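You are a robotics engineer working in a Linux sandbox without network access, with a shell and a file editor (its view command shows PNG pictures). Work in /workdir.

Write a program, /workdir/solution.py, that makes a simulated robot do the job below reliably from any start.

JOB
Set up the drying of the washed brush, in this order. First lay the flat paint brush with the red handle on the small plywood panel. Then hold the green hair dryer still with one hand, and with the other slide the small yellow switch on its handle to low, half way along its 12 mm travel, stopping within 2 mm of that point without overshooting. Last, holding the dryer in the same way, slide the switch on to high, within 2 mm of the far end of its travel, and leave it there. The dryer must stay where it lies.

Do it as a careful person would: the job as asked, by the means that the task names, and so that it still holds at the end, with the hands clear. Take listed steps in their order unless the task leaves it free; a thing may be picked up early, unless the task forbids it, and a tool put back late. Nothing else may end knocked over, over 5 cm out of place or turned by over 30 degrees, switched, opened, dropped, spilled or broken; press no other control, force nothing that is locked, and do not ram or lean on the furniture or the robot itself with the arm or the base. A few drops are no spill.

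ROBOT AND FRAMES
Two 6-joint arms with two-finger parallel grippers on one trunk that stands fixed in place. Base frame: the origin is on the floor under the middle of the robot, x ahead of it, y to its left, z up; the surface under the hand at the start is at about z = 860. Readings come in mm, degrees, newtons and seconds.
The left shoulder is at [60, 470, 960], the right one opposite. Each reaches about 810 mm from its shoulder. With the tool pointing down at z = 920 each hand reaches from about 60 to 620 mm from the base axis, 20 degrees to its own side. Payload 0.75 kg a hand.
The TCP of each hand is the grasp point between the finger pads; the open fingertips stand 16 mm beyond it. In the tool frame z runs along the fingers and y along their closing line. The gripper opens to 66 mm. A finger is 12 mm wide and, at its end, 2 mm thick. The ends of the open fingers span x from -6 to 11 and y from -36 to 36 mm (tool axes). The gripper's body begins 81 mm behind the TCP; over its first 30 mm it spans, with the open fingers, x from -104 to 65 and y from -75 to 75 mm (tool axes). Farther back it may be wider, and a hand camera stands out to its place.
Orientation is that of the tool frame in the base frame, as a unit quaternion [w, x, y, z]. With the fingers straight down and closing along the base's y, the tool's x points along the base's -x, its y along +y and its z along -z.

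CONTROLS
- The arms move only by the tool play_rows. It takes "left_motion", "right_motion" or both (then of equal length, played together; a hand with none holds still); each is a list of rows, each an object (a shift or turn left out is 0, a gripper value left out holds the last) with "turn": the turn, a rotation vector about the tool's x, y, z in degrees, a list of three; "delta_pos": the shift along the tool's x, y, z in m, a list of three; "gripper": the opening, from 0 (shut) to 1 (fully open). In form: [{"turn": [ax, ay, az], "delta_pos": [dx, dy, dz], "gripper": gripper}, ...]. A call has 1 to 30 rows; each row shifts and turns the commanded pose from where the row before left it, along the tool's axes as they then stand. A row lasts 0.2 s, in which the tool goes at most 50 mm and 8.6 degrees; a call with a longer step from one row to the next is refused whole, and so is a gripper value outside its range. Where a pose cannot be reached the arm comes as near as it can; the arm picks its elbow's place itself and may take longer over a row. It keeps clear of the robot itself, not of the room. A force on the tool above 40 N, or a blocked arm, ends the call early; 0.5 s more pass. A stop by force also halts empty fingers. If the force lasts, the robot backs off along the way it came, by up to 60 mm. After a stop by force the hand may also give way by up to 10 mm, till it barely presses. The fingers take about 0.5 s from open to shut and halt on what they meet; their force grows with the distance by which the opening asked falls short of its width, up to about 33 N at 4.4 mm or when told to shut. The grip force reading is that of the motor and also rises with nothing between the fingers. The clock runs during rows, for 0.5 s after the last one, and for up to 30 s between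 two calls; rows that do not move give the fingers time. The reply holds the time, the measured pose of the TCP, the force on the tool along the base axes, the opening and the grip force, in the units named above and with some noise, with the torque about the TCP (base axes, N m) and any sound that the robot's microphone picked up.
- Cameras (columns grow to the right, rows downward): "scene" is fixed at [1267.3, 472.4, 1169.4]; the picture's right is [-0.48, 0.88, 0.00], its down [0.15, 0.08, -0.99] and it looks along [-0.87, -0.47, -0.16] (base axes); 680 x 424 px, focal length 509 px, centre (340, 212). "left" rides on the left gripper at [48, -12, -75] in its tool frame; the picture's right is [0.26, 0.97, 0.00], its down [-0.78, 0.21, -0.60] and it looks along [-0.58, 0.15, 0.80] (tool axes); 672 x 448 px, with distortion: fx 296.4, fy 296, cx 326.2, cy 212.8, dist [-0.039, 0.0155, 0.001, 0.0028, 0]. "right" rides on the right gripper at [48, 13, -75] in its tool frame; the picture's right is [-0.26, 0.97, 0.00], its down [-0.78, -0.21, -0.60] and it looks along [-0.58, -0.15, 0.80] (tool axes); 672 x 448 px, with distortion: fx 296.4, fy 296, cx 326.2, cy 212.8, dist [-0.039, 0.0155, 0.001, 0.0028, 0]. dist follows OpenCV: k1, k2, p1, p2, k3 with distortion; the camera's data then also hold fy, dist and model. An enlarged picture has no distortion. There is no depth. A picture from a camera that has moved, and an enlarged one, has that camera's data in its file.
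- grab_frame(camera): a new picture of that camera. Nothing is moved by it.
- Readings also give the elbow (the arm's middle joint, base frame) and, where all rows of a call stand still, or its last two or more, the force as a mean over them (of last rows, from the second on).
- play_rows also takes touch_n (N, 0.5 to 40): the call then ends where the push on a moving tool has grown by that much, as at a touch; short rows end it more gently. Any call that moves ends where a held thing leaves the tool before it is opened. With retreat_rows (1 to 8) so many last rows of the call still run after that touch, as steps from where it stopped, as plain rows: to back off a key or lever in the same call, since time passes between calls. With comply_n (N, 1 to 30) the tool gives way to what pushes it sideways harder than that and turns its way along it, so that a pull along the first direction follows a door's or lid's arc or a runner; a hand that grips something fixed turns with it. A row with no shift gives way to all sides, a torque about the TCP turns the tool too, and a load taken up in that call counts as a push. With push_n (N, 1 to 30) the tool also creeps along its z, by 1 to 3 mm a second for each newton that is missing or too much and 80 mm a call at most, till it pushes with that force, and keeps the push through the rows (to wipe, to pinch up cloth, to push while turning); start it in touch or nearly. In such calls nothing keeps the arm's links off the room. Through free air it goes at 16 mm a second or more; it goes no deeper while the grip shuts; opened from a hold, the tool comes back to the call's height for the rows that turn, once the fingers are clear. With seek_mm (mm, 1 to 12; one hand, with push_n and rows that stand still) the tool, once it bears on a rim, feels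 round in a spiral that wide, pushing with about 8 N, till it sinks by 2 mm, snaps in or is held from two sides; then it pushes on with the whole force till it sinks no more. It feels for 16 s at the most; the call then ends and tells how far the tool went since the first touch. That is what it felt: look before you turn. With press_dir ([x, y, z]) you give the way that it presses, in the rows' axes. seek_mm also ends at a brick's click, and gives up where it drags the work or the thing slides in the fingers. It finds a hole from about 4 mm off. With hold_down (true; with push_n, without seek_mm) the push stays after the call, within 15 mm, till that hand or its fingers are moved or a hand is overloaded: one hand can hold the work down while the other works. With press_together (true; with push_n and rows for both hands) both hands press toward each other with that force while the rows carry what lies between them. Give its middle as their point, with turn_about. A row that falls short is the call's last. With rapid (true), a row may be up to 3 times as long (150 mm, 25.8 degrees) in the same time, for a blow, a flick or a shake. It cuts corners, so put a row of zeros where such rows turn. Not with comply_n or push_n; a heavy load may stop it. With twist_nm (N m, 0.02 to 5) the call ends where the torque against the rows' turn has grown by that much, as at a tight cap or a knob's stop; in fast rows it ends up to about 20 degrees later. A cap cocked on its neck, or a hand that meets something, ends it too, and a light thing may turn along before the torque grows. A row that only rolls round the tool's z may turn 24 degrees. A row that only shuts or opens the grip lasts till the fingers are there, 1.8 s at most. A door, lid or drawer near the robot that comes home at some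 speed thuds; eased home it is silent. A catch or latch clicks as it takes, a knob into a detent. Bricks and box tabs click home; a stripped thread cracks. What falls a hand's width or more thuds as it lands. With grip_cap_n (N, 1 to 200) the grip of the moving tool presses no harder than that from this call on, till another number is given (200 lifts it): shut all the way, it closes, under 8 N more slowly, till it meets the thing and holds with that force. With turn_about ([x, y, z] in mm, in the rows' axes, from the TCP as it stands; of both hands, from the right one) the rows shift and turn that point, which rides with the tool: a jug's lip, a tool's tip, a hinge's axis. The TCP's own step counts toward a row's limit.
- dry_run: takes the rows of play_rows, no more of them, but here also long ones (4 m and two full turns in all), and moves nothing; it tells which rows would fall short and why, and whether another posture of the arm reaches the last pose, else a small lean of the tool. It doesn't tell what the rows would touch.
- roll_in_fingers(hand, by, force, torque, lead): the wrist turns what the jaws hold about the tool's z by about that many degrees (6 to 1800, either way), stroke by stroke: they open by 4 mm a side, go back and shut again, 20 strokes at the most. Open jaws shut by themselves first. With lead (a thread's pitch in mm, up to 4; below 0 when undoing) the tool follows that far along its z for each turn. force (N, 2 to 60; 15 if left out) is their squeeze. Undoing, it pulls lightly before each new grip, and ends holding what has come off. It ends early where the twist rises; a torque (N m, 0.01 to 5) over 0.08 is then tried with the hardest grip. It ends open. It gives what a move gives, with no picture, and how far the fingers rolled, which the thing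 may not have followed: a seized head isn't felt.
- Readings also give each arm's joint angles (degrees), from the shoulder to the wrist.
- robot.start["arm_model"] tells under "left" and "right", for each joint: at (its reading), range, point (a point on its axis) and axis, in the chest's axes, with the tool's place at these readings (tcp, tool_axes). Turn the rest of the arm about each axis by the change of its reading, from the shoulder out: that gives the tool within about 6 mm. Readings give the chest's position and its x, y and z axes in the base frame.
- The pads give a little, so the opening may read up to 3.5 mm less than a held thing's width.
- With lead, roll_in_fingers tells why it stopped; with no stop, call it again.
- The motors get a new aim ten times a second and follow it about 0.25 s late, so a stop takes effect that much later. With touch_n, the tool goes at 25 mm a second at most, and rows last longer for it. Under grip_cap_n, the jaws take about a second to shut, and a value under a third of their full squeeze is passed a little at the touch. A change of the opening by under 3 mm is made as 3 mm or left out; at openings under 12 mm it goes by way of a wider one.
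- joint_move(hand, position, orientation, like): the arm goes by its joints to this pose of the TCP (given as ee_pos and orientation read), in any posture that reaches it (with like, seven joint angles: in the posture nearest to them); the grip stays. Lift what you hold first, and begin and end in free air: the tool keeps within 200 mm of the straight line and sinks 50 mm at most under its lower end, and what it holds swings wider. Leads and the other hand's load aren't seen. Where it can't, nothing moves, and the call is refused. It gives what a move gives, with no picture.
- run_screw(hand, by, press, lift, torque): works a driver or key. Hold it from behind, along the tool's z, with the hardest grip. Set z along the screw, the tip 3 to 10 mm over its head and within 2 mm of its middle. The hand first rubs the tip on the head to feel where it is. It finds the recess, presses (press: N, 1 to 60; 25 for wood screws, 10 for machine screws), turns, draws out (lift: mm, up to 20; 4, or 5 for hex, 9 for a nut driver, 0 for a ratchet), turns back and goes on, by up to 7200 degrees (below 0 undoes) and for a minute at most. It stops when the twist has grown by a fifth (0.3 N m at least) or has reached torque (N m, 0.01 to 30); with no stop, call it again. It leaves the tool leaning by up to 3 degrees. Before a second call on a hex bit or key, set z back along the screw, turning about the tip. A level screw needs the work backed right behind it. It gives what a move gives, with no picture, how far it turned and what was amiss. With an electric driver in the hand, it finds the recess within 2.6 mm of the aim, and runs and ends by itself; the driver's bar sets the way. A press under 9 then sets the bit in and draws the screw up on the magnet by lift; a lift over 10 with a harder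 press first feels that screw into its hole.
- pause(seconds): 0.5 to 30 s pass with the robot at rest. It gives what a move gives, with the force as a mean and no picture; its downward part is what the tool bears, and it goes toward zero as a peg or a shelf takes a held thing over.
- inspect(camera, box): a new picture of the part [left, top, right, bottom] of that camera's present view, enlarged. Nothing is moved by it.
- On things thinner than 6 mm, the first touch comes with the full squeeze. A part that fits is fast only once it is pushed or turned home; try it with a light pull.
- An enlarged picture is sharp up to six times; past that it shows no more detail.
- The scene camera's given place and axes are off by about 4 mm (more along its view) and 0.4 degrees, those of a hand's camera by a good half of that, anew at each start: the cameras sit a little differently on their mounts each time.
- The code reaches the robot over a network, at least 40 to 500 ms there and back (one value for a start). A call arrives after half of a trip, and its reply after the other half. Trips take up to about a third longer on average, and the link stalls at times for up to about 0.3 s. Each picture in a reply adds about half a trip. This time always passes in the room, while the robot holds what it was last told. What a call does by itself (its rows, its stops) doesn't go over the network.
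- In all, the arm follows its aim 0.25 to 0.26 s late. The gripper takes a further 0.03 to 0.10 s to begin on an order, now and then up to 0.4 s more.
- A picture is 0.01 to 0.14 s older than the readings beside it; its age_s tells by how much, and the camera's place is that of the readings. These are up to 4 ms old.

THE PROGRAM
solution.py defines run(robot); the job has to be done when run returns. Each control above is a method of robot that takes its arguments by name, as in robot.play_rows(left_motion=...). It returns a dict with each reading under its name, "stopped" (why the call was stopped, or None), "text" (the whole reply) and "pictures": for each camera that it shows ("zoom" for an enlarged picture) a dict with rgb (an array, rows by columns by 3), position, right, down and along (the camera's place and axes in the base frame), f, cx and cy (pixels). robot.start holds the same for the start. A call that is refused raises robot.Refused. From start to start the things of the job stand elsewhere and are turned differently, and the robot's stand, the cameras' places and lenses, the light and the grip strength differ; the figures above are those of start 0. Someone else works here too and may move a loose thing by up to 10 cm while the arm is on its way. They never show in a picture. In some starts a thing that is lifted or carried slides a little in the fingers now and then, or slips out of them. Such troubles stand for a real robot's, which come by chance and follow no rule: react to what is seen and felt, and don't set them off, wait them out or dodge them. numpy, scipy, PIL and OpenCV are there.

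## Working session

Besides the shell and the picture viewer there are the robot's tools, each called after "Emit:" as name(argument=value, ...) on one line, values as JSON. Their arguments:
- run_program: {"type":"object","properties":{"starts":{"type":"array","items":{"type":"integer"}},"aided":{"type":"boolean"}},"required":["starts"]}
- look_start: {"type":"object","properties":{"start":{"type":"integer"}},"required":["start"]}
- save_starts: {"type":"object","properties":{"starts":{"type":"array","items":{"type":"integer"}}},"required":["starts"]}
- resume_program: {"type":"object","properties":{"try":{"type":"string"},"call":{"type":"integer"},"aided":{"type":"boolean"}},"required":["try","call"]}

Start 0 reads:
clock: 0.0
left_ee_pos: [396.2, 470.8, 1089.1]
left_orientation: [-0.004, 0.0, 1.0, 0.001]
left_force: [0.5, -0.1, 0.4]
left_ft_torque: [-0.03, -0.02, 0.02]
left_gripper_width: 66.0
left_grip_force: 0.0
left_joint angles: [-0.1, -3.9, 0.0, 89.0, -0.1, 95.4, -0.2]
left_elbow: [98.9, 469.8, 1263.0]
right_ee_pos: [331.4, -320.2, 1092.8]
right_orientation: [-0.003, 0.0, 1.0, -0.003]
right_force: [-0.6, -0.7, -0.5]
right_ft_torque: [0.0, 0.03, 0.0]
right_gripper_width: 66.0
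right_grip_force: 0.0
right_joint angles: [28.9, -8.9, 0.0, 93.7, 0.0, 95.6, 28.9]
right_elbow: [70.9, -463.9, 1265.9]
chest position: [-0.1, -0.0, 960.0]
chest axes: [[1.0, 0.0, 0.0], [0.0, 1.0, 0.0], [0.0, 0.0, 1.0]]
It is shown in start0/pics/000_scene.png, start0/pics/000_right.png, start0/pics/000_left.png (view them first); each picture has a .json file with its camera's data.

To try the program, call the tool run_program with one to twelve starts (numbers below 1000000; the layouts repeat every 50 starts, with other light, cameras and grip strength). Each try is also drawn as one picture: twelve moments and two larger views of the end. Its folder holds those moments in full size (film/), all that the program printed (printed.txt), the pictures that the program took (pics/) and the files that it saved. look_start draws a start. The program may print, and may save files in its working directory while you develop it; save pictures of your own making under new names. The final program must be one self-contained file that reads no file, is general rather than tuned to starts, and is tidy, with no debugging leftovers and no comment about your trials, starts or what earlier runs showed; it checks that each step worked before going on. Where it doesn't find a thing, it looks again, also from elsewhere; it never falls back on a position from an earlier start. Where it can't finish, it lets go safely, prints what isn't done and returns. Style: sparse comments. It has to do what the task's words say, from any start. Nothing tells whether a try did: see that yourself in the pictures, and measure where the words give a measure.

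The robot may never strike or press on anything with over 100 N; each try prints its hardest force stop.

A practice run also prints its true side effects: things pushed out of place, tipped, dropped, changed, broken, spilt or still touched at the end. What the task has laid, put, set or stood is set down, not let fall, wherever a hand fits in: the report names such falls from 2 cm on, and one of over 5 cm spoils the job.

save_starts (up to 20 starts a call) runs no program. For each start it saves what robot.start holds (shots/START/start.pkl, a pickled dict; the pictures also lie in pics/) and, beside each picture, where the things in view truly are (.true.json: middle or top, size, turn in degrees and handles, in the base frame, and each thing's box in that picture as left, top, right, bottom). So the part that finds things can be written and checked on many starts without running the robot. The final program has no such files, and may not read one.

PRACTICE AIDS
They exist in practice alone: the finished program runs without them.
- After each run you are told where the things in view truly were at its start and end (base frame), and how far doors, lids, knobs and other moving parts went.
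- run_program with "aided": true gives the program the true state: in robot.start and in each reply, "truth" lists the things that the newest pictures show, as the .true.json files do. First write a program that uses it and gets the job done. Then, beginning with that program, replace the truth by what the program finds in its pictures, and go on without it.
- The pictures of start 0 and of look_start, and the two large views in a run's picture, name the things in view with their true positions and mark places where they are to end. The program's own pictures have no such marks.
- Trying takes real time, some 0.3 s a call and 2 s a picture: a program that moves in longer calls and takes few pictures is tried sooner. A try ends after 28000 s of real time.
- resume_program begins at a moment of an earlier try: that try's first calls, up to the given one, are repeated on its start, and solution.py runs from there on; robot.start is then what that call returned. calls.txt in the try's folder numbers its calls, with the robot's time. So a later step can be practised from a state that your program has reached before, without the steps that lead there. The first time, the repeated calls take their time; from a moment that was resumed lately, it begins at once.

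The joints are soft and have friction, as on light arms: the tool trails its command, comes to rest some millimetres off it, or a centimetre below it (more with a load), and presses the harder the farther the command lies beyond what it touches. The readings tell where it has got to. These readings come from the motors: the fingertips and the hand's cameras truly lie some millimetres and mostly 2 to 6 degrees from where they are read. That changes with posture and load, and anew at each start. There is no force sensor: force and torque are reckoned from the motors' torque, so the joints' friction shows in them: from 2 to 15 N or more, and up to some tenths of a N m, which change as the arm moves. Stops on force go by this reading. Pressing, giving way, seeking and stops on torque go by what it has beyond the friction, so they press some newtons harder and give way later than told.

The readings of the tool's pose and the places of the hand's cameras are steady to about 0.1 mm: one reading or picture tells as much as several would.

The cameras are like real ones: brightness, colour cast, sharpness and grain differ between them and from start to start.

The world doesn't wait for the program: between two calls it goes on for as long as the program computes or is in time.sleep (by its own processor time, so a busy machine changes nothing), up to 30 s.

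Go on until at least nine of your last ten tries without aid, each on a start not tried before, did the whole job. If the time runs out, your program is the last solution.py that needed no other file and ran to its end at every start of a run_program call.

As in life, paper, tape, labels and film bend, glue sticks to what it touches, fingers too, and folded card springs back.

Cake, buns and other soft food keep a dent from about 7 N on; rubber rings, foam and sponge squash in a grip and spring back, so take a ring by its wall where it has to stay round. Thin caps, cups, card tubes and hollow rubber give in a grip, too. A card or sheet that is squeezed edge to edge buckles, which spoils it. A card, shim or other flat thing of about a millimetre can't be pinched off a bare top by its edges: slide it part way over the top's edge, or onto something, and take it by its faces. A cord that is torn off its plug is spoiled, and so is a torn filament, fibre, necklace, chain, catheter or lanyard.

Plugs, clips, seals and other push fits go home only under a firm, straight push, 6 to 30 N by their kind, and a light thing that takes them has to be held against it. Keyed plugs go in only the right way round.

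```bash
cd /workdir; ls -laR . | head -50; cat start0/pics/*.json; nproc; free -g; python3 -c "import cv2, scipy, numpy; print(cv2.__version__, scipy.__version__, numpy.__version__)"; pip list 2>/dev/null
```

```text
.:
total 16
drwxr-xr-x  4 agent agent 4096 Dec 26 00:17 .
drwxr-xr-x 22 root  root  4096 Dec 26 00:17 ..
drwxr-xr-x  2 agent agent 4096 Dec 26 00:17 pics
drwxr-xr-x  3 agent agent 4096 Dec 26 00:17 start0

./pics:
total 8
drwxr-xr-x 2 agent agent 4096 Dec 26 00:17 .
drwxr-xr-x 4 agent agent 4096 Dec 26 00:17 ..

./start0:
total 12
drwxr-xr-x 3 agent agent 4096 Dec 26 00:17 .
drwxr-xr-x 4 agent agent 4096 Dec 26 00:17 ..
drwxr-xr-x 2 agent agent 4096 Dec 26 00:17 pics

./start0/pics:
total 1192
drwxr-xr-x 2 agent agent   4096 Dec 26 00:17 .
drwxr-xr-x 3 agent agent   4096 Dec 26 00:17 ..
-rw-r--r-- 1 agent agent    272 Jan  1  1970 000_left.json
-rw-r--r-- 1 agent agent 400897 Jan  1  1970 000_left.png
-rw-r--r-- 1 agent agent    275 Jan  1  1970 000_right.json
-rw-r--r-- 1 agent agent 417075 Jan  1  1970 000_right.png
-rw-r--r-- 1 agent agent    197 Jan  1  1970 000_scene.json
-rw-r--r-- 1 agent agent 378178 Jan  1  1970 000_scene.png
{"position": [349.5, 457.4, 1164.1], "right": [-0.2556, 0.9668, 0.0024], "down": [0.7811, 0.2051, 0.5897], "along": [0.5696, 0.1526, -0.8076], "f": 296.4, "cx": 326.2, "cy": 212.8, "fy": 296.0, "dist": [-0.039, 0.0155, 0.001, 0.0028, 0], "model": "radial", "age_s": 0.047}{"position": [282.5, -308.1, 1168.2], "right": [0.2555, 0.9668, -0.0068], "down": [0.7798, -0.2019, 0.5926], "along": [0.5716, -0.1566, -0.8055], "f": 296.4, "cx": 326.2, "cy": 212.8, "fy": 296.0, "dist": [-0.039, 0.0155, 0.001, 0.0028, 0], "model": "radial", "age_s": 0.036}{"position": [1267.3, 472.4, 1169.4], "right": [-0.4751, 0.8799, 0.0], "down": [0.1451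, 0.0784, -0.9863], "along": [-0.8679, -0.4686, -0.1649], "f": 509.2, "cx": 340.0, "cy": 212.0, "age_s": 0.073}2
               total        used        free      shared  buff/cache   available
Mem:               3           0           3           0           0           3
Swap:              0           0           0
4.12.0 1.16.1 2.3.5
```

View /workdir/start0/pics/000_scene.png

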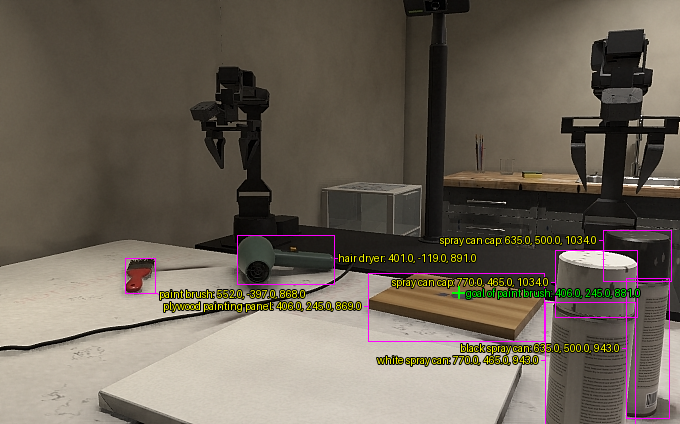

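View /workdir/start0/pics/000_right.png

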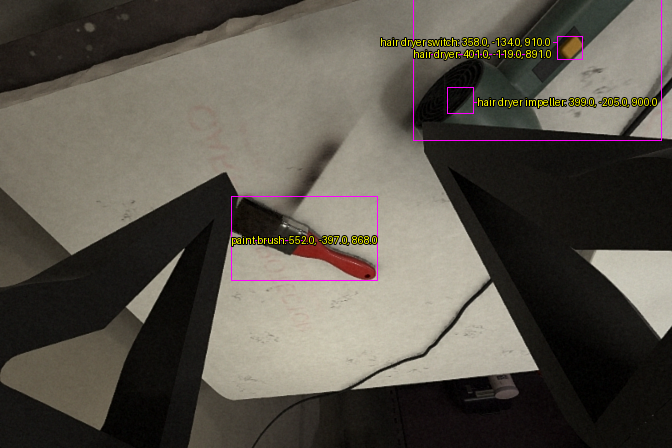

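View /workdir/start0/pics/000_left.png

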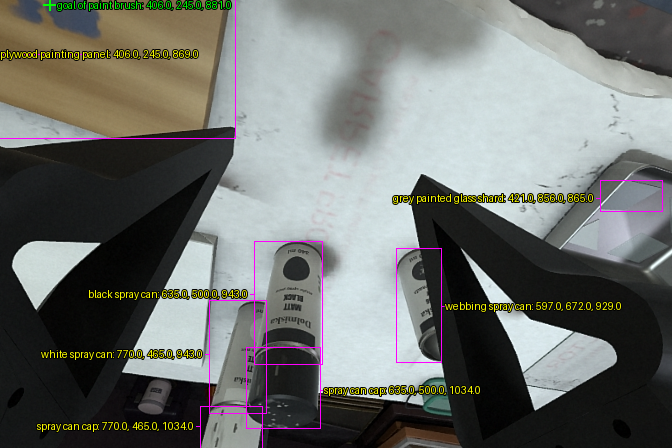

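Emit:
save_starts(starts=[0,1,2,3,4,5,6,7,8,9,10,11,12,13,14,15,16,17,18,19])

```text
shots/0: start.pkl, pics/000_scene.true.json, pics/000_right.true.json, pics/000_left.true.json
shots/1: start.pkl, pics/000_scene.true.json, pics/000_right.true.json, pics/000_left.true.json
shots/2: start.pkl, pics/000_scene.true.json, pics/000_right.true.json, pics/000_left.true.json
shots/3: start.pkl, pics/000_scene.true.json, pics/000_right.true.json, pics/000_left.true.json
shots/4: start.pkl, pics/000_scene.true.json, pics/000_right.true.json, pics/000_left.true.json
shots/5: start.pkl, pics/000_scene.true.json, pics/000_right.true.json, pics/000_left.true.json
shots/6: start.pkl, pics/000_scene.true.json, pics/000_right.true.json, pics/000_left.true.json
shots/7: start.pkl, pics/000_scene.true.json, pics/000_right.true.json, pics/000_left.true.json
shots/8: start.pkl, pics/000_scene.true.json, pics/000_right.true.json, pics/000_left.true.json
shots/9: start.pkl, pics/000_scene.true.json, pics/000_right.true.json, pics/000_left.true.json
shots/10: start.pkl, pics/000_scene.true.json, pics/000_right.true.json, pics/000_left.true.json
shots/11: start.pkl, pics/000_scene.true.json, pics/000_right.true.json, pics/000_left.true.json
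shots/12: start.pkl, pics/000_scene.true.json, pics/000_right.true.json, pics/000_left.true.json
shots/13: start.pkl, pics/000_scene.true.json, pics/000_right.true.json, pics/000_left.true.json
shots/14: start.pkl, pics/000_scene.true.json, pics/000_right.true.json, pics/000_left.true.json
shots/15: start.pkl, pics/000_scene.true.json, pics/000_right.true.json, pics/000_left.true.json
shots/16: start.pkl, pics/000_scene.true.json, pics/000_right.true.json, pics/000_left.true.json
shots/17: start.pkl, pics/000_scene.true.json, pics/000_right.true.json, pics/000_left.true.json
shots/18: start.pkl, pics/000_scene.true.json, pics/000_right.true.json, pics/000_left.true.json
shots/19: start.pkl, pics/000_scene.true.json, pics/000_right.true.json, pics/000_left.true.json
```

```bash
cd /workdir; ls -R shots/0; for f in shots/0/pics/*.true.json; do echo $f; cat $f; echo; done; python3 -c "
import pickle, numpy as np
d=pickle.load(open('shots/0/start.pkl','rb'))
def show(d,ind=0):
    for k,v in d.items():
        if isinstance(v,dict):
            print(' '*ind+str(k)+':'); show(v,ind+2)
        elif isinstance(v,np.ndarray) and v.size>20: print(' '*ind+str(k),v.shape,v.dtype)
        else: print(' '*ind+str(k),repr(v))
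show(d)
"
```

```text
shots/0:
pics
start.pkl

shots/0/pics:
000_left.json
000_left.png
000_left.true.json
000_right.json
000_right.png
000_right.true.json
000_scene.json
000_scene.png
000_scene.true.json
shots/0/pics/000_left.true.json
{"time_s": 0.0, "things": [{"name": "paint brush", "centre": [552.0, -397.0, 868.0], "size": [220.0, 51.0, 17.0], "yaw": -136.0, "tilt": 0, "foot_top_z": [860.0, 877.0], "handles": [[598.0, -352.0, 868.0]]}, {"name": "plywood painting panel", "centre": [406.0, 245.0, 869.0], "size": [250.0, 200.0, 18.0], "yaw": 85.0, "tilt": 0, "foot_top_z": [860.0, 878.0], "box": [-29, -24, 235, 138]}, {"name": "hair dryer", "centre": [401.0, -119.0, 891.0], "size": [170.0, 212.0, 80.0], "yaw": -140.0, "tilt": 8, "foot_top_z": [837.0, 945.0]}, {"name": "hair dryer switch", "centre": [358.0, -134.0, 910.0], "handles": [[358.0, -133.0, 913.0]], "moves": "slides", "axis": [0.63, -0.76, 0.13], "now": -0.0, "shut_open": [0.0, 12.0]}, {"name": "hair dryer impeller", "centre": [399.0, -205.0, 900.0], "moves": "turns", "axis": [-0.77, -0.64, 0.0], "pivot": [399.0, -205.0, 900.0], "now": -0.5, "shut_open": [0.0, 360.0]}, {"name": "spray can cap", "centre": [635.0, 500.0, 1034.0], "size": [64.0, 62.0, 42.0], "yaw": -80.0, "tilt": 0, "foot_top_z": [1013.0, 1055.0], "box": [246, 347, 320, 428]}, {"name": "black spray can", "centre": [635.0, 500.0, 943.0], "size": [66.0, 66.0, 167.0], "yaw": -80.0, "tilt": 0, "foot_top_z": [860.0, 1027.0], "box": [254, 241, 322, 364]}, {"name": "webbing spray can", "centre": [597.0, 672.0, 929.0], "size": [69.0, 69.0, 138.0], "yaw": -53.0, "tilt": 0, "foot_top_z": [860.0, 998.0], "box": [396, 248, 441, 362]}, {"name": "spray can cap", "centre": [770.0, 465.0, 1034.0], "size": [64.0, 62.0, 42.0], "yaw": -105.0, "tilt": 0, "foot_top_z":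 [1013.0, 1055.0], "box": [200, 406, 262, 451]}, {"name": "white spray can", "centre": [770.0, 465.0, 943.0], "size": [66.0, 66.0, 167.0], "yaw": -105.0, "tilt": 0, "foot_top_z": [860.0, 1027.0], "box": [209, 300, 266, 413]}, {"name": "grey painted glass shard", "centre": [421.0, 856.0, 865.0], "size": [64.0, 46.0, 2.0], "yaw": -90.0, "tilt": 0, "foot_top_z": [864.0, 866.0], "box": [600, 180, 662, 211]}]}
shots/0/pics/000_right.true.json
{"time_s": 0.0, "things": [{"name": "paint brush", "centre": [552.0, -397.0, 868.0], "size": [220.0, 51.0, 17.0], "yaw": -136.0, "tilt": 0, "foot_top_z": [860.0, 877.0], "handles": [[598.0, -352.0, 868.0]], "box": [231, 196, 377, 280]}, {"name": "plywood painting panel", "centre": [406.0, 245.0, 869.0], "size": [250.0, 200.0, 18.0], "yaw": 85.0, "tilt": 0, "foot_top_z": [860.0, 878.0]}, {"name": "hair dryer", "centre": [401.0, -119.0, 891.0], "size": [170.0, 212.0, 80.0], "yaw": -140.0, "tilt": 8, "foot_top_z": [837.0, 945.0], "box": [413, -26, 661, 140]}, {"name": "hair dryer switch", "centre": [358.0, -134.0, 910.0], "handles": [[358.0, -133.0, 913.0]], "moves": "slides", "axis": [0.63, -0.76, 0.13], "now": -0.0, "shut_open": [0.0, 12.0], "box": [557, 36, 582, 59]}, {"name": "hair dryer impeller", "centre": [399.0, -205.0, 900.0], "moves": "turns", "axis": [-0.77, -0.64, 0.0], "pivot": [399.0, -205.0, 900.0], "now": -0.5, "shut_open": [0.0, 360.0], "box": [447, 87, 473, 113]}, {"name": "spray can cap", "centre": [635.0, 500.0, 1034.0], "size": [64.0, 62.0, 42.0], "yaw": -80.0, "tilt": 0, "foot_top_z": [1013.0, 1055.0]}, {"name": "black spray can", "centre": [635.0, 500.0, 943.0], "size": [66.0, 66.0, 167.0], "yaw": -80.0, "tilt": 0, "foot_top_z": [860.0, 1027.0]}, {"name": "webbing spray can", "centre": [597.0, 672.0, 929.0], "size": [69.0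, 69.0, 138.0], "yaw": -53.0, "tilt": 0, "foot_top_z": [860.0, 998.0]}, {"name": "spray can cap", "centre": [770.0, 465.0, 1034.0], "size": [64.0, 62.0, 42.0], "yaw": -105.0, "tilt": 0, "foot_top_z": [1013.0, 1055.0]}, {"name": "white spray can", "centre": [770.0, 465.0, 943.0], "size": [66.0, 66.0, 167.0], "yaw": -105.0, "tilt": 0, "foot_top_z": [860.0, 1027.0]}, {"name": "grey painted glass shard", "centre": [421.0, 856.0, 865.0], "size": [64.0, 46.0, 2.0], "yaw": -90.0, "tilt": 0, "foot_top_z": [864.0, 866.0]}]}
shots/0/pics/000_scene.true.json
{"time_s": 0.0, "things": [{"name": "paint brush", "centre": [552.0, -397.0, 868.0], "size": [220.0, 51.0, 17.0], "yaw": -136.0, "tilt": 0, "foot_top_z": [860.0, 877.0], "handles": [[598.0, -352.0, 868.0]], "box": [125, 258, 155, 293]}, {"name": "plywood painting panel", "centre": [406.0, 245.0, 869.0], "size": [250.0, 200.0, 18.0], "yaw": 85.0, "tilt": 0, "foot_top_z": [860.0, 878.0], "box": [368, 273, 544, 341]}, {"name": "hair dryer", "centre": [401.0, -119.0, 891.0], "size": [170.0, 212.0, 80.0], "yaw": -140.0, "tilt": 8, "foot_top_z": [837.0, 945.0], "box": [237, 235, 334, 284]}, {"name": "hair dryer switch", "centre": [358.0, -134.0, 910.0], "handles": [[358.0, -133.0, 913.0]], "moves": "slides", "axis": [0.63, -0.76, 0.13], "now": -0.0, "shut_open": [0.0, 12.0]}, {"name": "hair dryer impeller", "centre": [399.0, -205.0, 900.0], "moves": "turns", "axis": [-0.77, -0.64, 0.0], "pivot": [399.0, -205.0, 900.0], "now": -0.5, "shut_open": [0.0, 360.0]}, {"name": "spray can cap", "centre": [635.0, 500.0, 1034.0], "size": [64.0, 62.0, 42.0], "yaw": -80.0, "tilt": 0, "foot_top_z": [1013.0, 1055.0], "box": [603, 230, 671, 281]}, {"name": "black spray can", "centre": [635.0, 500.0, 943.0], "size": [66.0, 66.0, 167.0], "yaw": -80.0,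 "tilt": 0, "foot_top_z": [860.0, 1027.0], "box": [626, 278, 669, 418]}, {"name": "webbing spray can", "centre": [597.0, 672.0, 929.0], "size": [69.0, 69.0, 138.0], "yaw": -53.0, "tilt": 0, "foot_top_z": [860.0, 998.0]}, {"name": "spray can cap", "centre": [770.0, 465.0, 1034.0], "size": [64.0, 62.0, 42.0], "yaw": -105.0, "tilt": 0, "foot_top_z": [1013.0, 1055.0], "box": [555, 250, 637, 317]}, {"name": "white spray can", "centre": [770.0, 465.0, 943.0], "size": [66.0, 66.0, 167.0], "yaw": -105.0, "tilt": 0, "foot_top_z": [860.0, 1027.0], "box": [545, 302, 635, 424]}, {"name": "grey painted glass shard", "centre": [421.0, 856.0, 865.0], "size": [64.0, 46.0, 2.0], "yaw": -90.0, "tilt": 0, "foot_top_z": [864.0, 866.0]}]}
stopped None
text 'clock: 0.0\nleft_ee_pos: [396.2, 470.8, 1089.1]\nleft_orientation: [-0.004, 0.0, 1.0, 0.001]\nleft_force: [0.5, -0.1, 0.4]\nleft_ft_torque: [-0.03, -0.02, 0.02]\nleft_gripper_width: 66.0\nleft_grip_force: 0.0\nleft_joint angles: [-0.1, -3.9, 0.0, 89.0, -0.1, 95.4, -0.2]\nleft_elbow: [98.9, 469.8, 1263.0]\nright_ee_pos: [331.4, -320.2, 1092.8]\nright_orientation: [-0.003, 0.0, 1.0, -0.003]\nright_force: [-0.6, -0.7, -0.5]\nright_ft_torque: [0.0, 0.03, 0.0]\nright_gripper_width: 66.0\nright_grip_force: 0.0\nright_joint angles: [28.9, -8.9, 0.0, 93.7, 0.0, 95.6, 28.9]\nright_elbow: [70.9, -463.9, 1265.9]\nchest position: [-0.1, -0.0, 960.0]\nchest axes: [[1.0, 0.0, 0.0], [0.0, 1.0, 0.0], [0.0, 0.0, 1.0]]'
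clock 0.0
left_ee_pos [396.2, 470.8, 1089.1]
left_orientation [-0.004, 0.0, 1.0, 0.001]
left_force [0.5, -0.1, 0.4]
left_ft_torque [-0.03, -0.02, 0.02]
left_gripper_width 66.0
left_grip_force 0.0
left_joint angles [-0.1, -3.9, 0.0, 89.0, -0.1, 95.4, -0.2]
left_elbow [98.9, 469.8, 1263.0]
right_ee_pos [331.4, -320.2, 1092.8]
right_orientation [-0.003, 0.0, 1.0, -0.003]
right_force [-0.6, -0.7, -0.5]
right_ft_torque [0.0, 0.03, 0.0]
right_gripper_width 66.0
right_grip_force 0.0
right_joint angles [28.9, -8.9, 0.0, 93.7, 0.0, 95.6, 28.9]
right_elbow [70.9, -463.9, 1265.9]
chest position [-0.1, -0.0, 960.0]
chest axes [[1.0, 0.0, 0.0], [0.0, 1.0, 0.0], [0.0, 0.0, 1.0]]
pictures:
  scene:
    position array([1267.3,  472.4, 1169.4])
    right array([-0.4751,  0.8799,  0.    ])
    down array([ 0.1451,  0.0784, -0.9863])
    along array([-0.8679, -0.4686, -0.1649])
    f 509.2
    cx 340.0
    cy 212.0
    age_s 0.073
    rgb (424, 680, 3) uint8
  right:
    position array([ 282.5, -308.1, 1168.2])
    right array([ 0.2555,  0.9668, -0.0068])
    down array([ 0.7798, -0.2019,  0.5926])
    along array([ 0.5716, -0.1566, -0.8055])
    f 296.4
    cx 326.2
    cy 212.8
    fy 296.0
    dist array([-0.039 ,  0.0155,  0.001 ,  0.0028,  0.    ])
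    model 'radial'
    age_s 0.036
    rgb (448, 672, 3) uint8
  left:
    position array([ 349.5,  457.4, 1164.1])
    right array([-0.2556,  0.9668,  0.0024])
    down array([0.7811, 0.2051, 0.5897])
    along array([ 0.5696,  0.1526, -0.8076])
    f 296.4
    cx 326.2
    cy 212.8
    fy 296.0
    dist array([-0.039 ,  0.0155,  0.001 ,  0.0028,  0.    ])
    model 'radial'
    age_s 0.047
    rgb (448, 672, 3) uint8
arm_model:
  left:
    at [-0.09, -3.89, 0.0, 89.04, -0.05, 95.38, -0.19]
    range [[-175.0, 175.0], [-104.0, 70.0], [0.0, 0.0], [2.0, 178.0], [-175.0, 175.0], [-105.0, 126.0], [-175.0, 175.0]]
    point [[60.0, 470.0, -48.1], [60.0, 470.0, 0.0], [60.0, 470.0, 0.0], [99.0, 470.1, 303.4], [298.3, 470.4, 320.3], [398.0, 470.5, 328.8], [397.0, 470.6, 224.0]]
    axis [[0.0, 0.0, -1.0], [-0.0016, 1.0, 0.0], [0.0, 0.0, 0.0], [-0.0016, 1.0, 0.0], [-0.9964, -0.0016, -0.0847], [-0.0017, 1.0, 0.0009], [0.0091, -0.0009, 1.0]]
    slides [False, False, False, False, False, False, False]
    tcp [396.2, 470.7, 129.0]
    tool_axes [[-1.0, 0.0008, 0.0083], [0.0008, 1.0, 0.0009], [-0.0083, 0.0009, -1.0]]
  right:
    at [28.92, -8.86, 0.0, 93.69, -0.04, 95.64, 28.85]
    range [[-175.0, 175.0], [-104.0, 70.0], [0.0, 0.0], [2.0, 178.0], [-175.0, 175.0], [-105.0, 126.0], [-175.0, 175.0]]
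    point [[60.0, -470.0, -48.0], [60.0, -470.0, 0.0], [60.0, -470.0, 0.0], [71.1, -463.9, 305.6], [245.4, -367.6, 323.6], [332.6, -319.4, 332.6], [331.9, -319.9, 227.9]]
    axis [[0.0, 0.0, 1.0], [-0.4835, 0.8753, 0.0], [0.0, 0.0, 0.0], [-0.4835, 0.8753, 0.0], [0.8718, 0.4816, 0.0901], [-0.4835, 0.8754, -0.0008], [-0.0067, -0.0046, -1.0]]
    slides [False, False, False, False, False, False, False]
    tcp [331.3, -320.3, 132.9]
    tool_axes [[-1.0, -0.0002, 0.006], [-0.0002, 1.0, -0.0046], [-0.006, -0.0046, -1.0]]
```

```bash
cd /workdir; cat > /tmp/summ.py <<'E'
import json,pickle,glob,sys,numpy as np
for s in sorted(int(p.split('/')[1]) for p in glob.glob('shots/*')):
    t=json.load(open(f'shots/{s}/pics/000_scene.true.json'))['things']
    d=pickle.load(open(f'shots/{s}/start.pkl','rb'))
    T={}
    for x in t: T.setdefault(x['name'],x)
    b=T.get('paint brush');p=T.get('plywood painting panel');h=T.get('hair dryer');w=T.get('hair dryer switch')
    print(s,'B',b and (b['centre'],b['yaw'],b['size']),'P',p and (p['centre'],p['yaw']),'H',h and (h['centre'],h['yaw'],h['tilt']),'S',w and (w['centre'],w['axis']))
    print('    L',d['left_ee_pos'],'R',d['right_ee_pos'],'sc',d['pictures']['scene']['position'],d['pictures']['scene']['f'], d['chest position'], [(x['name'][:9],x['centre'][:2]) for x in t if 'can' in x['name'] and 'cap' not in x['name']])
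E
python3 /tmp/summ.py
python3 -c "
from PIL import Image
for cam in ['scene','left','right']:
    ims=[Image.open(f'shots/{s}/pics/000_{cam}.png') for s in range(12)]
    w,h=ims[0].size
    M=Image.new('RGB',(w*3,h*4))
    for i,im in enumerate(ims): M.paste(im,((i%3)*w,(i//3)*h))
    M.save(f'/tmp/m_{cam}.png')
"
```

```text
0 B ([552.0, -397.0, 868.0], -136.0, [220.0, 51.0, 17.0]) P ([406.0, 245.0, 869.0], 85.0) H ([401.0, -119.0, 891.0], -140.0, 8) S ([358.0, -134.0, 910.0], [0.63, -0.76, 0.13])
    L [396.2, 470.8, 1089.1] R [331.4, -320.2, 1092.8] sc [1267.3  472.4 1169.4] 509.2 [-0.1, -0.0, 960.0] [('black spr', [635.0, 500.0]), ('webbing s', [597.0, 672.0]), ('white spr', [770.0, 465.0])]
1 B ([519.0, -402.0, 868.0], -50.0, [220.0, 51.0, 17.0]) P ([455.0, 216.0, 869.0], -165.0) H ([549.0, -189.0, 892.0], -90.0, 8) S ([534.0, -231.0, 911.0], [0.99, -0.01, 0.14])
    L [396.3, 470.7, 1088.3] R [349.2, -284.3, 1091.8] sc [1327.7  276.6 1323.7] 515.5 [-0.1, -0.0, 959.8] [('black spr', [685.0, 450.0]), ('webbing s', [647.0, 622.0])]
2 B ([502.0, -392.0, 868.0], -6.0, [220.0, 51.0, 17.0]) P ([477.0, 322.0, 869.0], -26.0) H ([437.0, -105.0, 888.0], -60.0, 12) S ([443.0, -147.0, 913.0], [0.85, 0.51, 0.14])
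    L [289.2, 27.9, 1089.6] R [337.5, -247.5, 1092.1] sc [1274.2 -318.4 1299.6] 582.5 [0.0, 0.0, 959.9] []
3 B ([499.0, -448.0, 868.0], -24.0, [220.0, 51.0, 17.0]) P ([427.0, 259.0, 869.0], 122.0) H ([427.0, -207.0, 890.0], -34.0, 11) S ([451.0, -241.0, 915.0], [0.54, 0.84, 0.12])
    L [288.7, 28.5, 1090.1] R [415.0, -435.2, 1091.7] sc [1335.5 -234.8 1256. ] 582.5 [0.1, -0.0, 959.9] []
4 B ([561.0, -303.0, 868.0], -126.0, [220.0, 51.0, 17.0]) P ([435.0, 290.0, 869.0], 161.0) H ([441.0, -46.0, 888.0], -118.0, 12) S ([409.0, -72.0, 913.0], [0.88, -0.45, 0.14])
    L [284.0, 59.5, 1090.1] R [229.9, -676.8, 1086.3] sc [ 538.1  880.8 1198.9] 582.5 [-0.0, 0.1, 960.1] []
5 B ([483.0, -467.0, 868.0], 138.0, [220.0, 51.0, 17.0]) P ([464.0, 196.0, 869.0], -80.0) H ([564.0, -240.0, 891.0], 91.0, 8) S None
    L [396.5, 470.1, 1117.6] R [394.0, -416.4, 1121.7] sc [ 847.6 1177.6 1434. ] 582.5 [-0.1, 0.0, 960.0] [('black spr', [635.0, 450.0]), ('webbing s', [597.0, 622.0]), ('white spr', [770.0, 415.0])]
6 B ([487.0, -420.0, 868.0], -50.0, [220.0, 51.0, 17.0]) P ([473.0, 315.0, 869.0], -146.0) H ([554.0, -86.0, 891.0], 90.0, 8) S ([570.0, -44.0, 911.0], [-0.99, 0.01, 0.13])
    L [281.6, 71.4, 1091.1] R [313.7, -165.7, 1112.4] sc [1345.9 -270.4 1322. ] 582.5 [0.0, -0.0, 960.0] []
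7 B ([454.0, -329.0, 868.0], 47.0, [220.0, 51.0, 17.0]) P ([409.0, 250.0, 869.0], -118.0) H ([444.0, -83.0, 888.0], -19.0, 12) S None
    L [283.0, 64.1, 1090.6] R [338.6, -246.4, 1092.1] sc [1609.1  -30.7 1300.1] 582.5 [-0.1, -0.1, 959.9] []
8 B ([434.0, -343.0, 868.0], -157.0, [220.0, 51.0, 17.0]) P ([463.0, 327.0, 869.0], 106.0) H ([499.0, -23.0, 888.0], -22.0, 12) S ([529.0, -52.0, 914.0], [0.35, 0.93, 0.14])
    L [276.9, 87.4, 1090.7] R [272.1, -101.1, 1091.0] sc [ 946.5 -634.8 1387.2] 508.9 [-0.1, -0.1, 959.9] []
9 B ([482.0, -402.0, 868.0], 95.0, [220.0, 51.0, 17.0]) P ([478.0, 160.0, 869.0], -30.0) H ([517.0, -128.0, 888.0], -109.0, 12) S ([490.0, -159.0, 913.0], [0.94, -0.3, 0.14])
    L [289.6, 19.4, 1089.2] R [281.7, -215.0, 1121.6] sc [1319.9   -9.4 1209.1] 582.5 [0.1, 0.1, 960.0] []
10 B ([451.0, -420.0, 868.0], 34.0, [220.0, 51.0, 17.0]) P ([491.0, 277.0, 869.0], 103.0) H ([560.0, -58.0, 891.0], -3.0, 8) S ([601.0, -75.0, 911.0], [0.05, 0.99, 0.13])
    L [284.3, 58.7, 1090.4] R [308.1, -174.9, 1091.8] sc [1237.6  309.2 1376.5] 575.3 [0.1, 0.0, 960.2] []
11 B ([423.0, -364.0, 868.0], -139.0, [220.0, 51.0, 17.0]) P ([439.0, 342.0, 869.0], 104.0) H ([479.0, 1.0, 891.0], 31.0, 8) S ([522.0, 10.0, 911.0], [-0.52, 0.85, 0.13])
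    L [316.7, 159.0, 1090.9] R [265.7, -116.7, 1091.0] sc [1269.1  351.8 1206.1] 548.2 [0.0, 0.0, 959.9] []
12 B ([538.0, -350.0, 868.0], 24.0, [220.0, 51.0, 17.0]) P ([404.0, 219.0, 869.0], -12.0) H ([508.0, -135.0, 891.0], 170.0, 8) S ([470.0, -112.0, 910.0], [-0.18, -0.98, 0.13])
    L [285.8, 51.5, 1089.8] R [340.9, -241.7, 1091.6] sc [1303.8 -134.1 1210. ] 582.5 [-0.1, -0.1, 960.0] []
13 B ([465.0, -385.0, 868.0], -102.0, [220.0, 51.0, 17.0]) P ([404.0, 270.0, 869.0], -60.0) H ([448.0, -93.0, 891.0], -141.0, 8) S ([406.0, -108.0, 910.0], [0.63, -0.77, 0.13])
    L [286.0, 52.0, 1090.4] R [319.0, -270.4, 1092.1] sc [1180.2 -482.2 1259.9] 582.5 [0.1, 0.1, 960.2] []
14 B ([511.0, -387.0, 868.0], -109.0, [220.0, 51.0, 17.0]) P ([452.0, 176.0, 869.0], 174.0) H ([408.0, -69.0, 891.0], -115.0, 8) S ([377.0, -101.0, 910.0], [0.9, -0.42, 0.13])
    L [288.4, 34.8, 1089.6] R [347.1, -232.9, 1091.5] sc [1229.7 -226.8 1298.3] 582.5 [-0.1, 0.1, 960.1] []
15 B ([544.0, -341.0, 868.0], -135.0, [220.0, 51.0, 17.0]) P ([485.0, 374.0, 869.0], -93.0) H ([480.0, -99.0, 891.0], 58.0, 8) S ([516.0, -71.0, 911.0], [-0.84, 0.53, 0.13])
    L [275.5, 92.1, 1116.7] R [268.8, -108.8, 1091.1] sc [1001.   766.9 1347.1] 582.5 [-0.1, 0.2, 960.2] []
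16 B ([442.0, -493.0, 868.0], 108.0, [220.0, 51.0, 17.0]) P ([448.0, 185.0, 869.0], -63.0) H ([419.0, -140.0, 891.0], -48.0, 8) S ([436.0, -182.0, 910.0], [0.74, 0.66, 0.13])
    L [286.8, 46.9, 1090.2] R [336.3, -334.1, 1092.7] sc [1264.4 -448.5 1271.4] 582.5 [0.1, -0.2, 959.9] []
17 B ([368.0, -408.0, 868.0], 118.0, [220.0, 51.0, 17.0]) P ([402.0, 248.0, 869.0], 92.0) H ([439.0, -33.0, 888.0], -33.0, 12) S ([462.0, -67.0, 914.0], [0.53, 0.84, 0.14])
    L [283.0, 66.2, 1090.1] R [294.9, -197.1, 1113.3] sc [1134.7 -514.3 1224.9] 582.5 [-0.1, 0.0, 960.1] []
18 B ([454.0, -220.0, 868.0], 5.0, [220.0, 51.0, 17.0]) P ([423.0, 321.0, 869.0], -178.0) H ([433.0, 14.0, 888.0], -87.0, 12) S None
    L [257.5, 134.6, 1125.2] R [264.8, -117.5, 1126.2] sc [1211.7   -3.7 1212.9] 582.5 [-0.1, -0.1, 959.8] []
19 B ([516.0, -489.0, 868.0], 34.0, [220.0, 51.0, 17.0]) P ([410.0, 216.0, 869.0], -57.0) H ([399.0, -118.0, 891.0], -173.0, 8) S ([355.0, -108.0, 910.0], [0.12, -0.98, 0.13])
    L [289.7, 23.5, 1089.6] R [295.4, -296.9, 1185.4] sc [1197.5 -588.9 1320.3] 582.5 [-0.1, -0.0, 960.2] []
```

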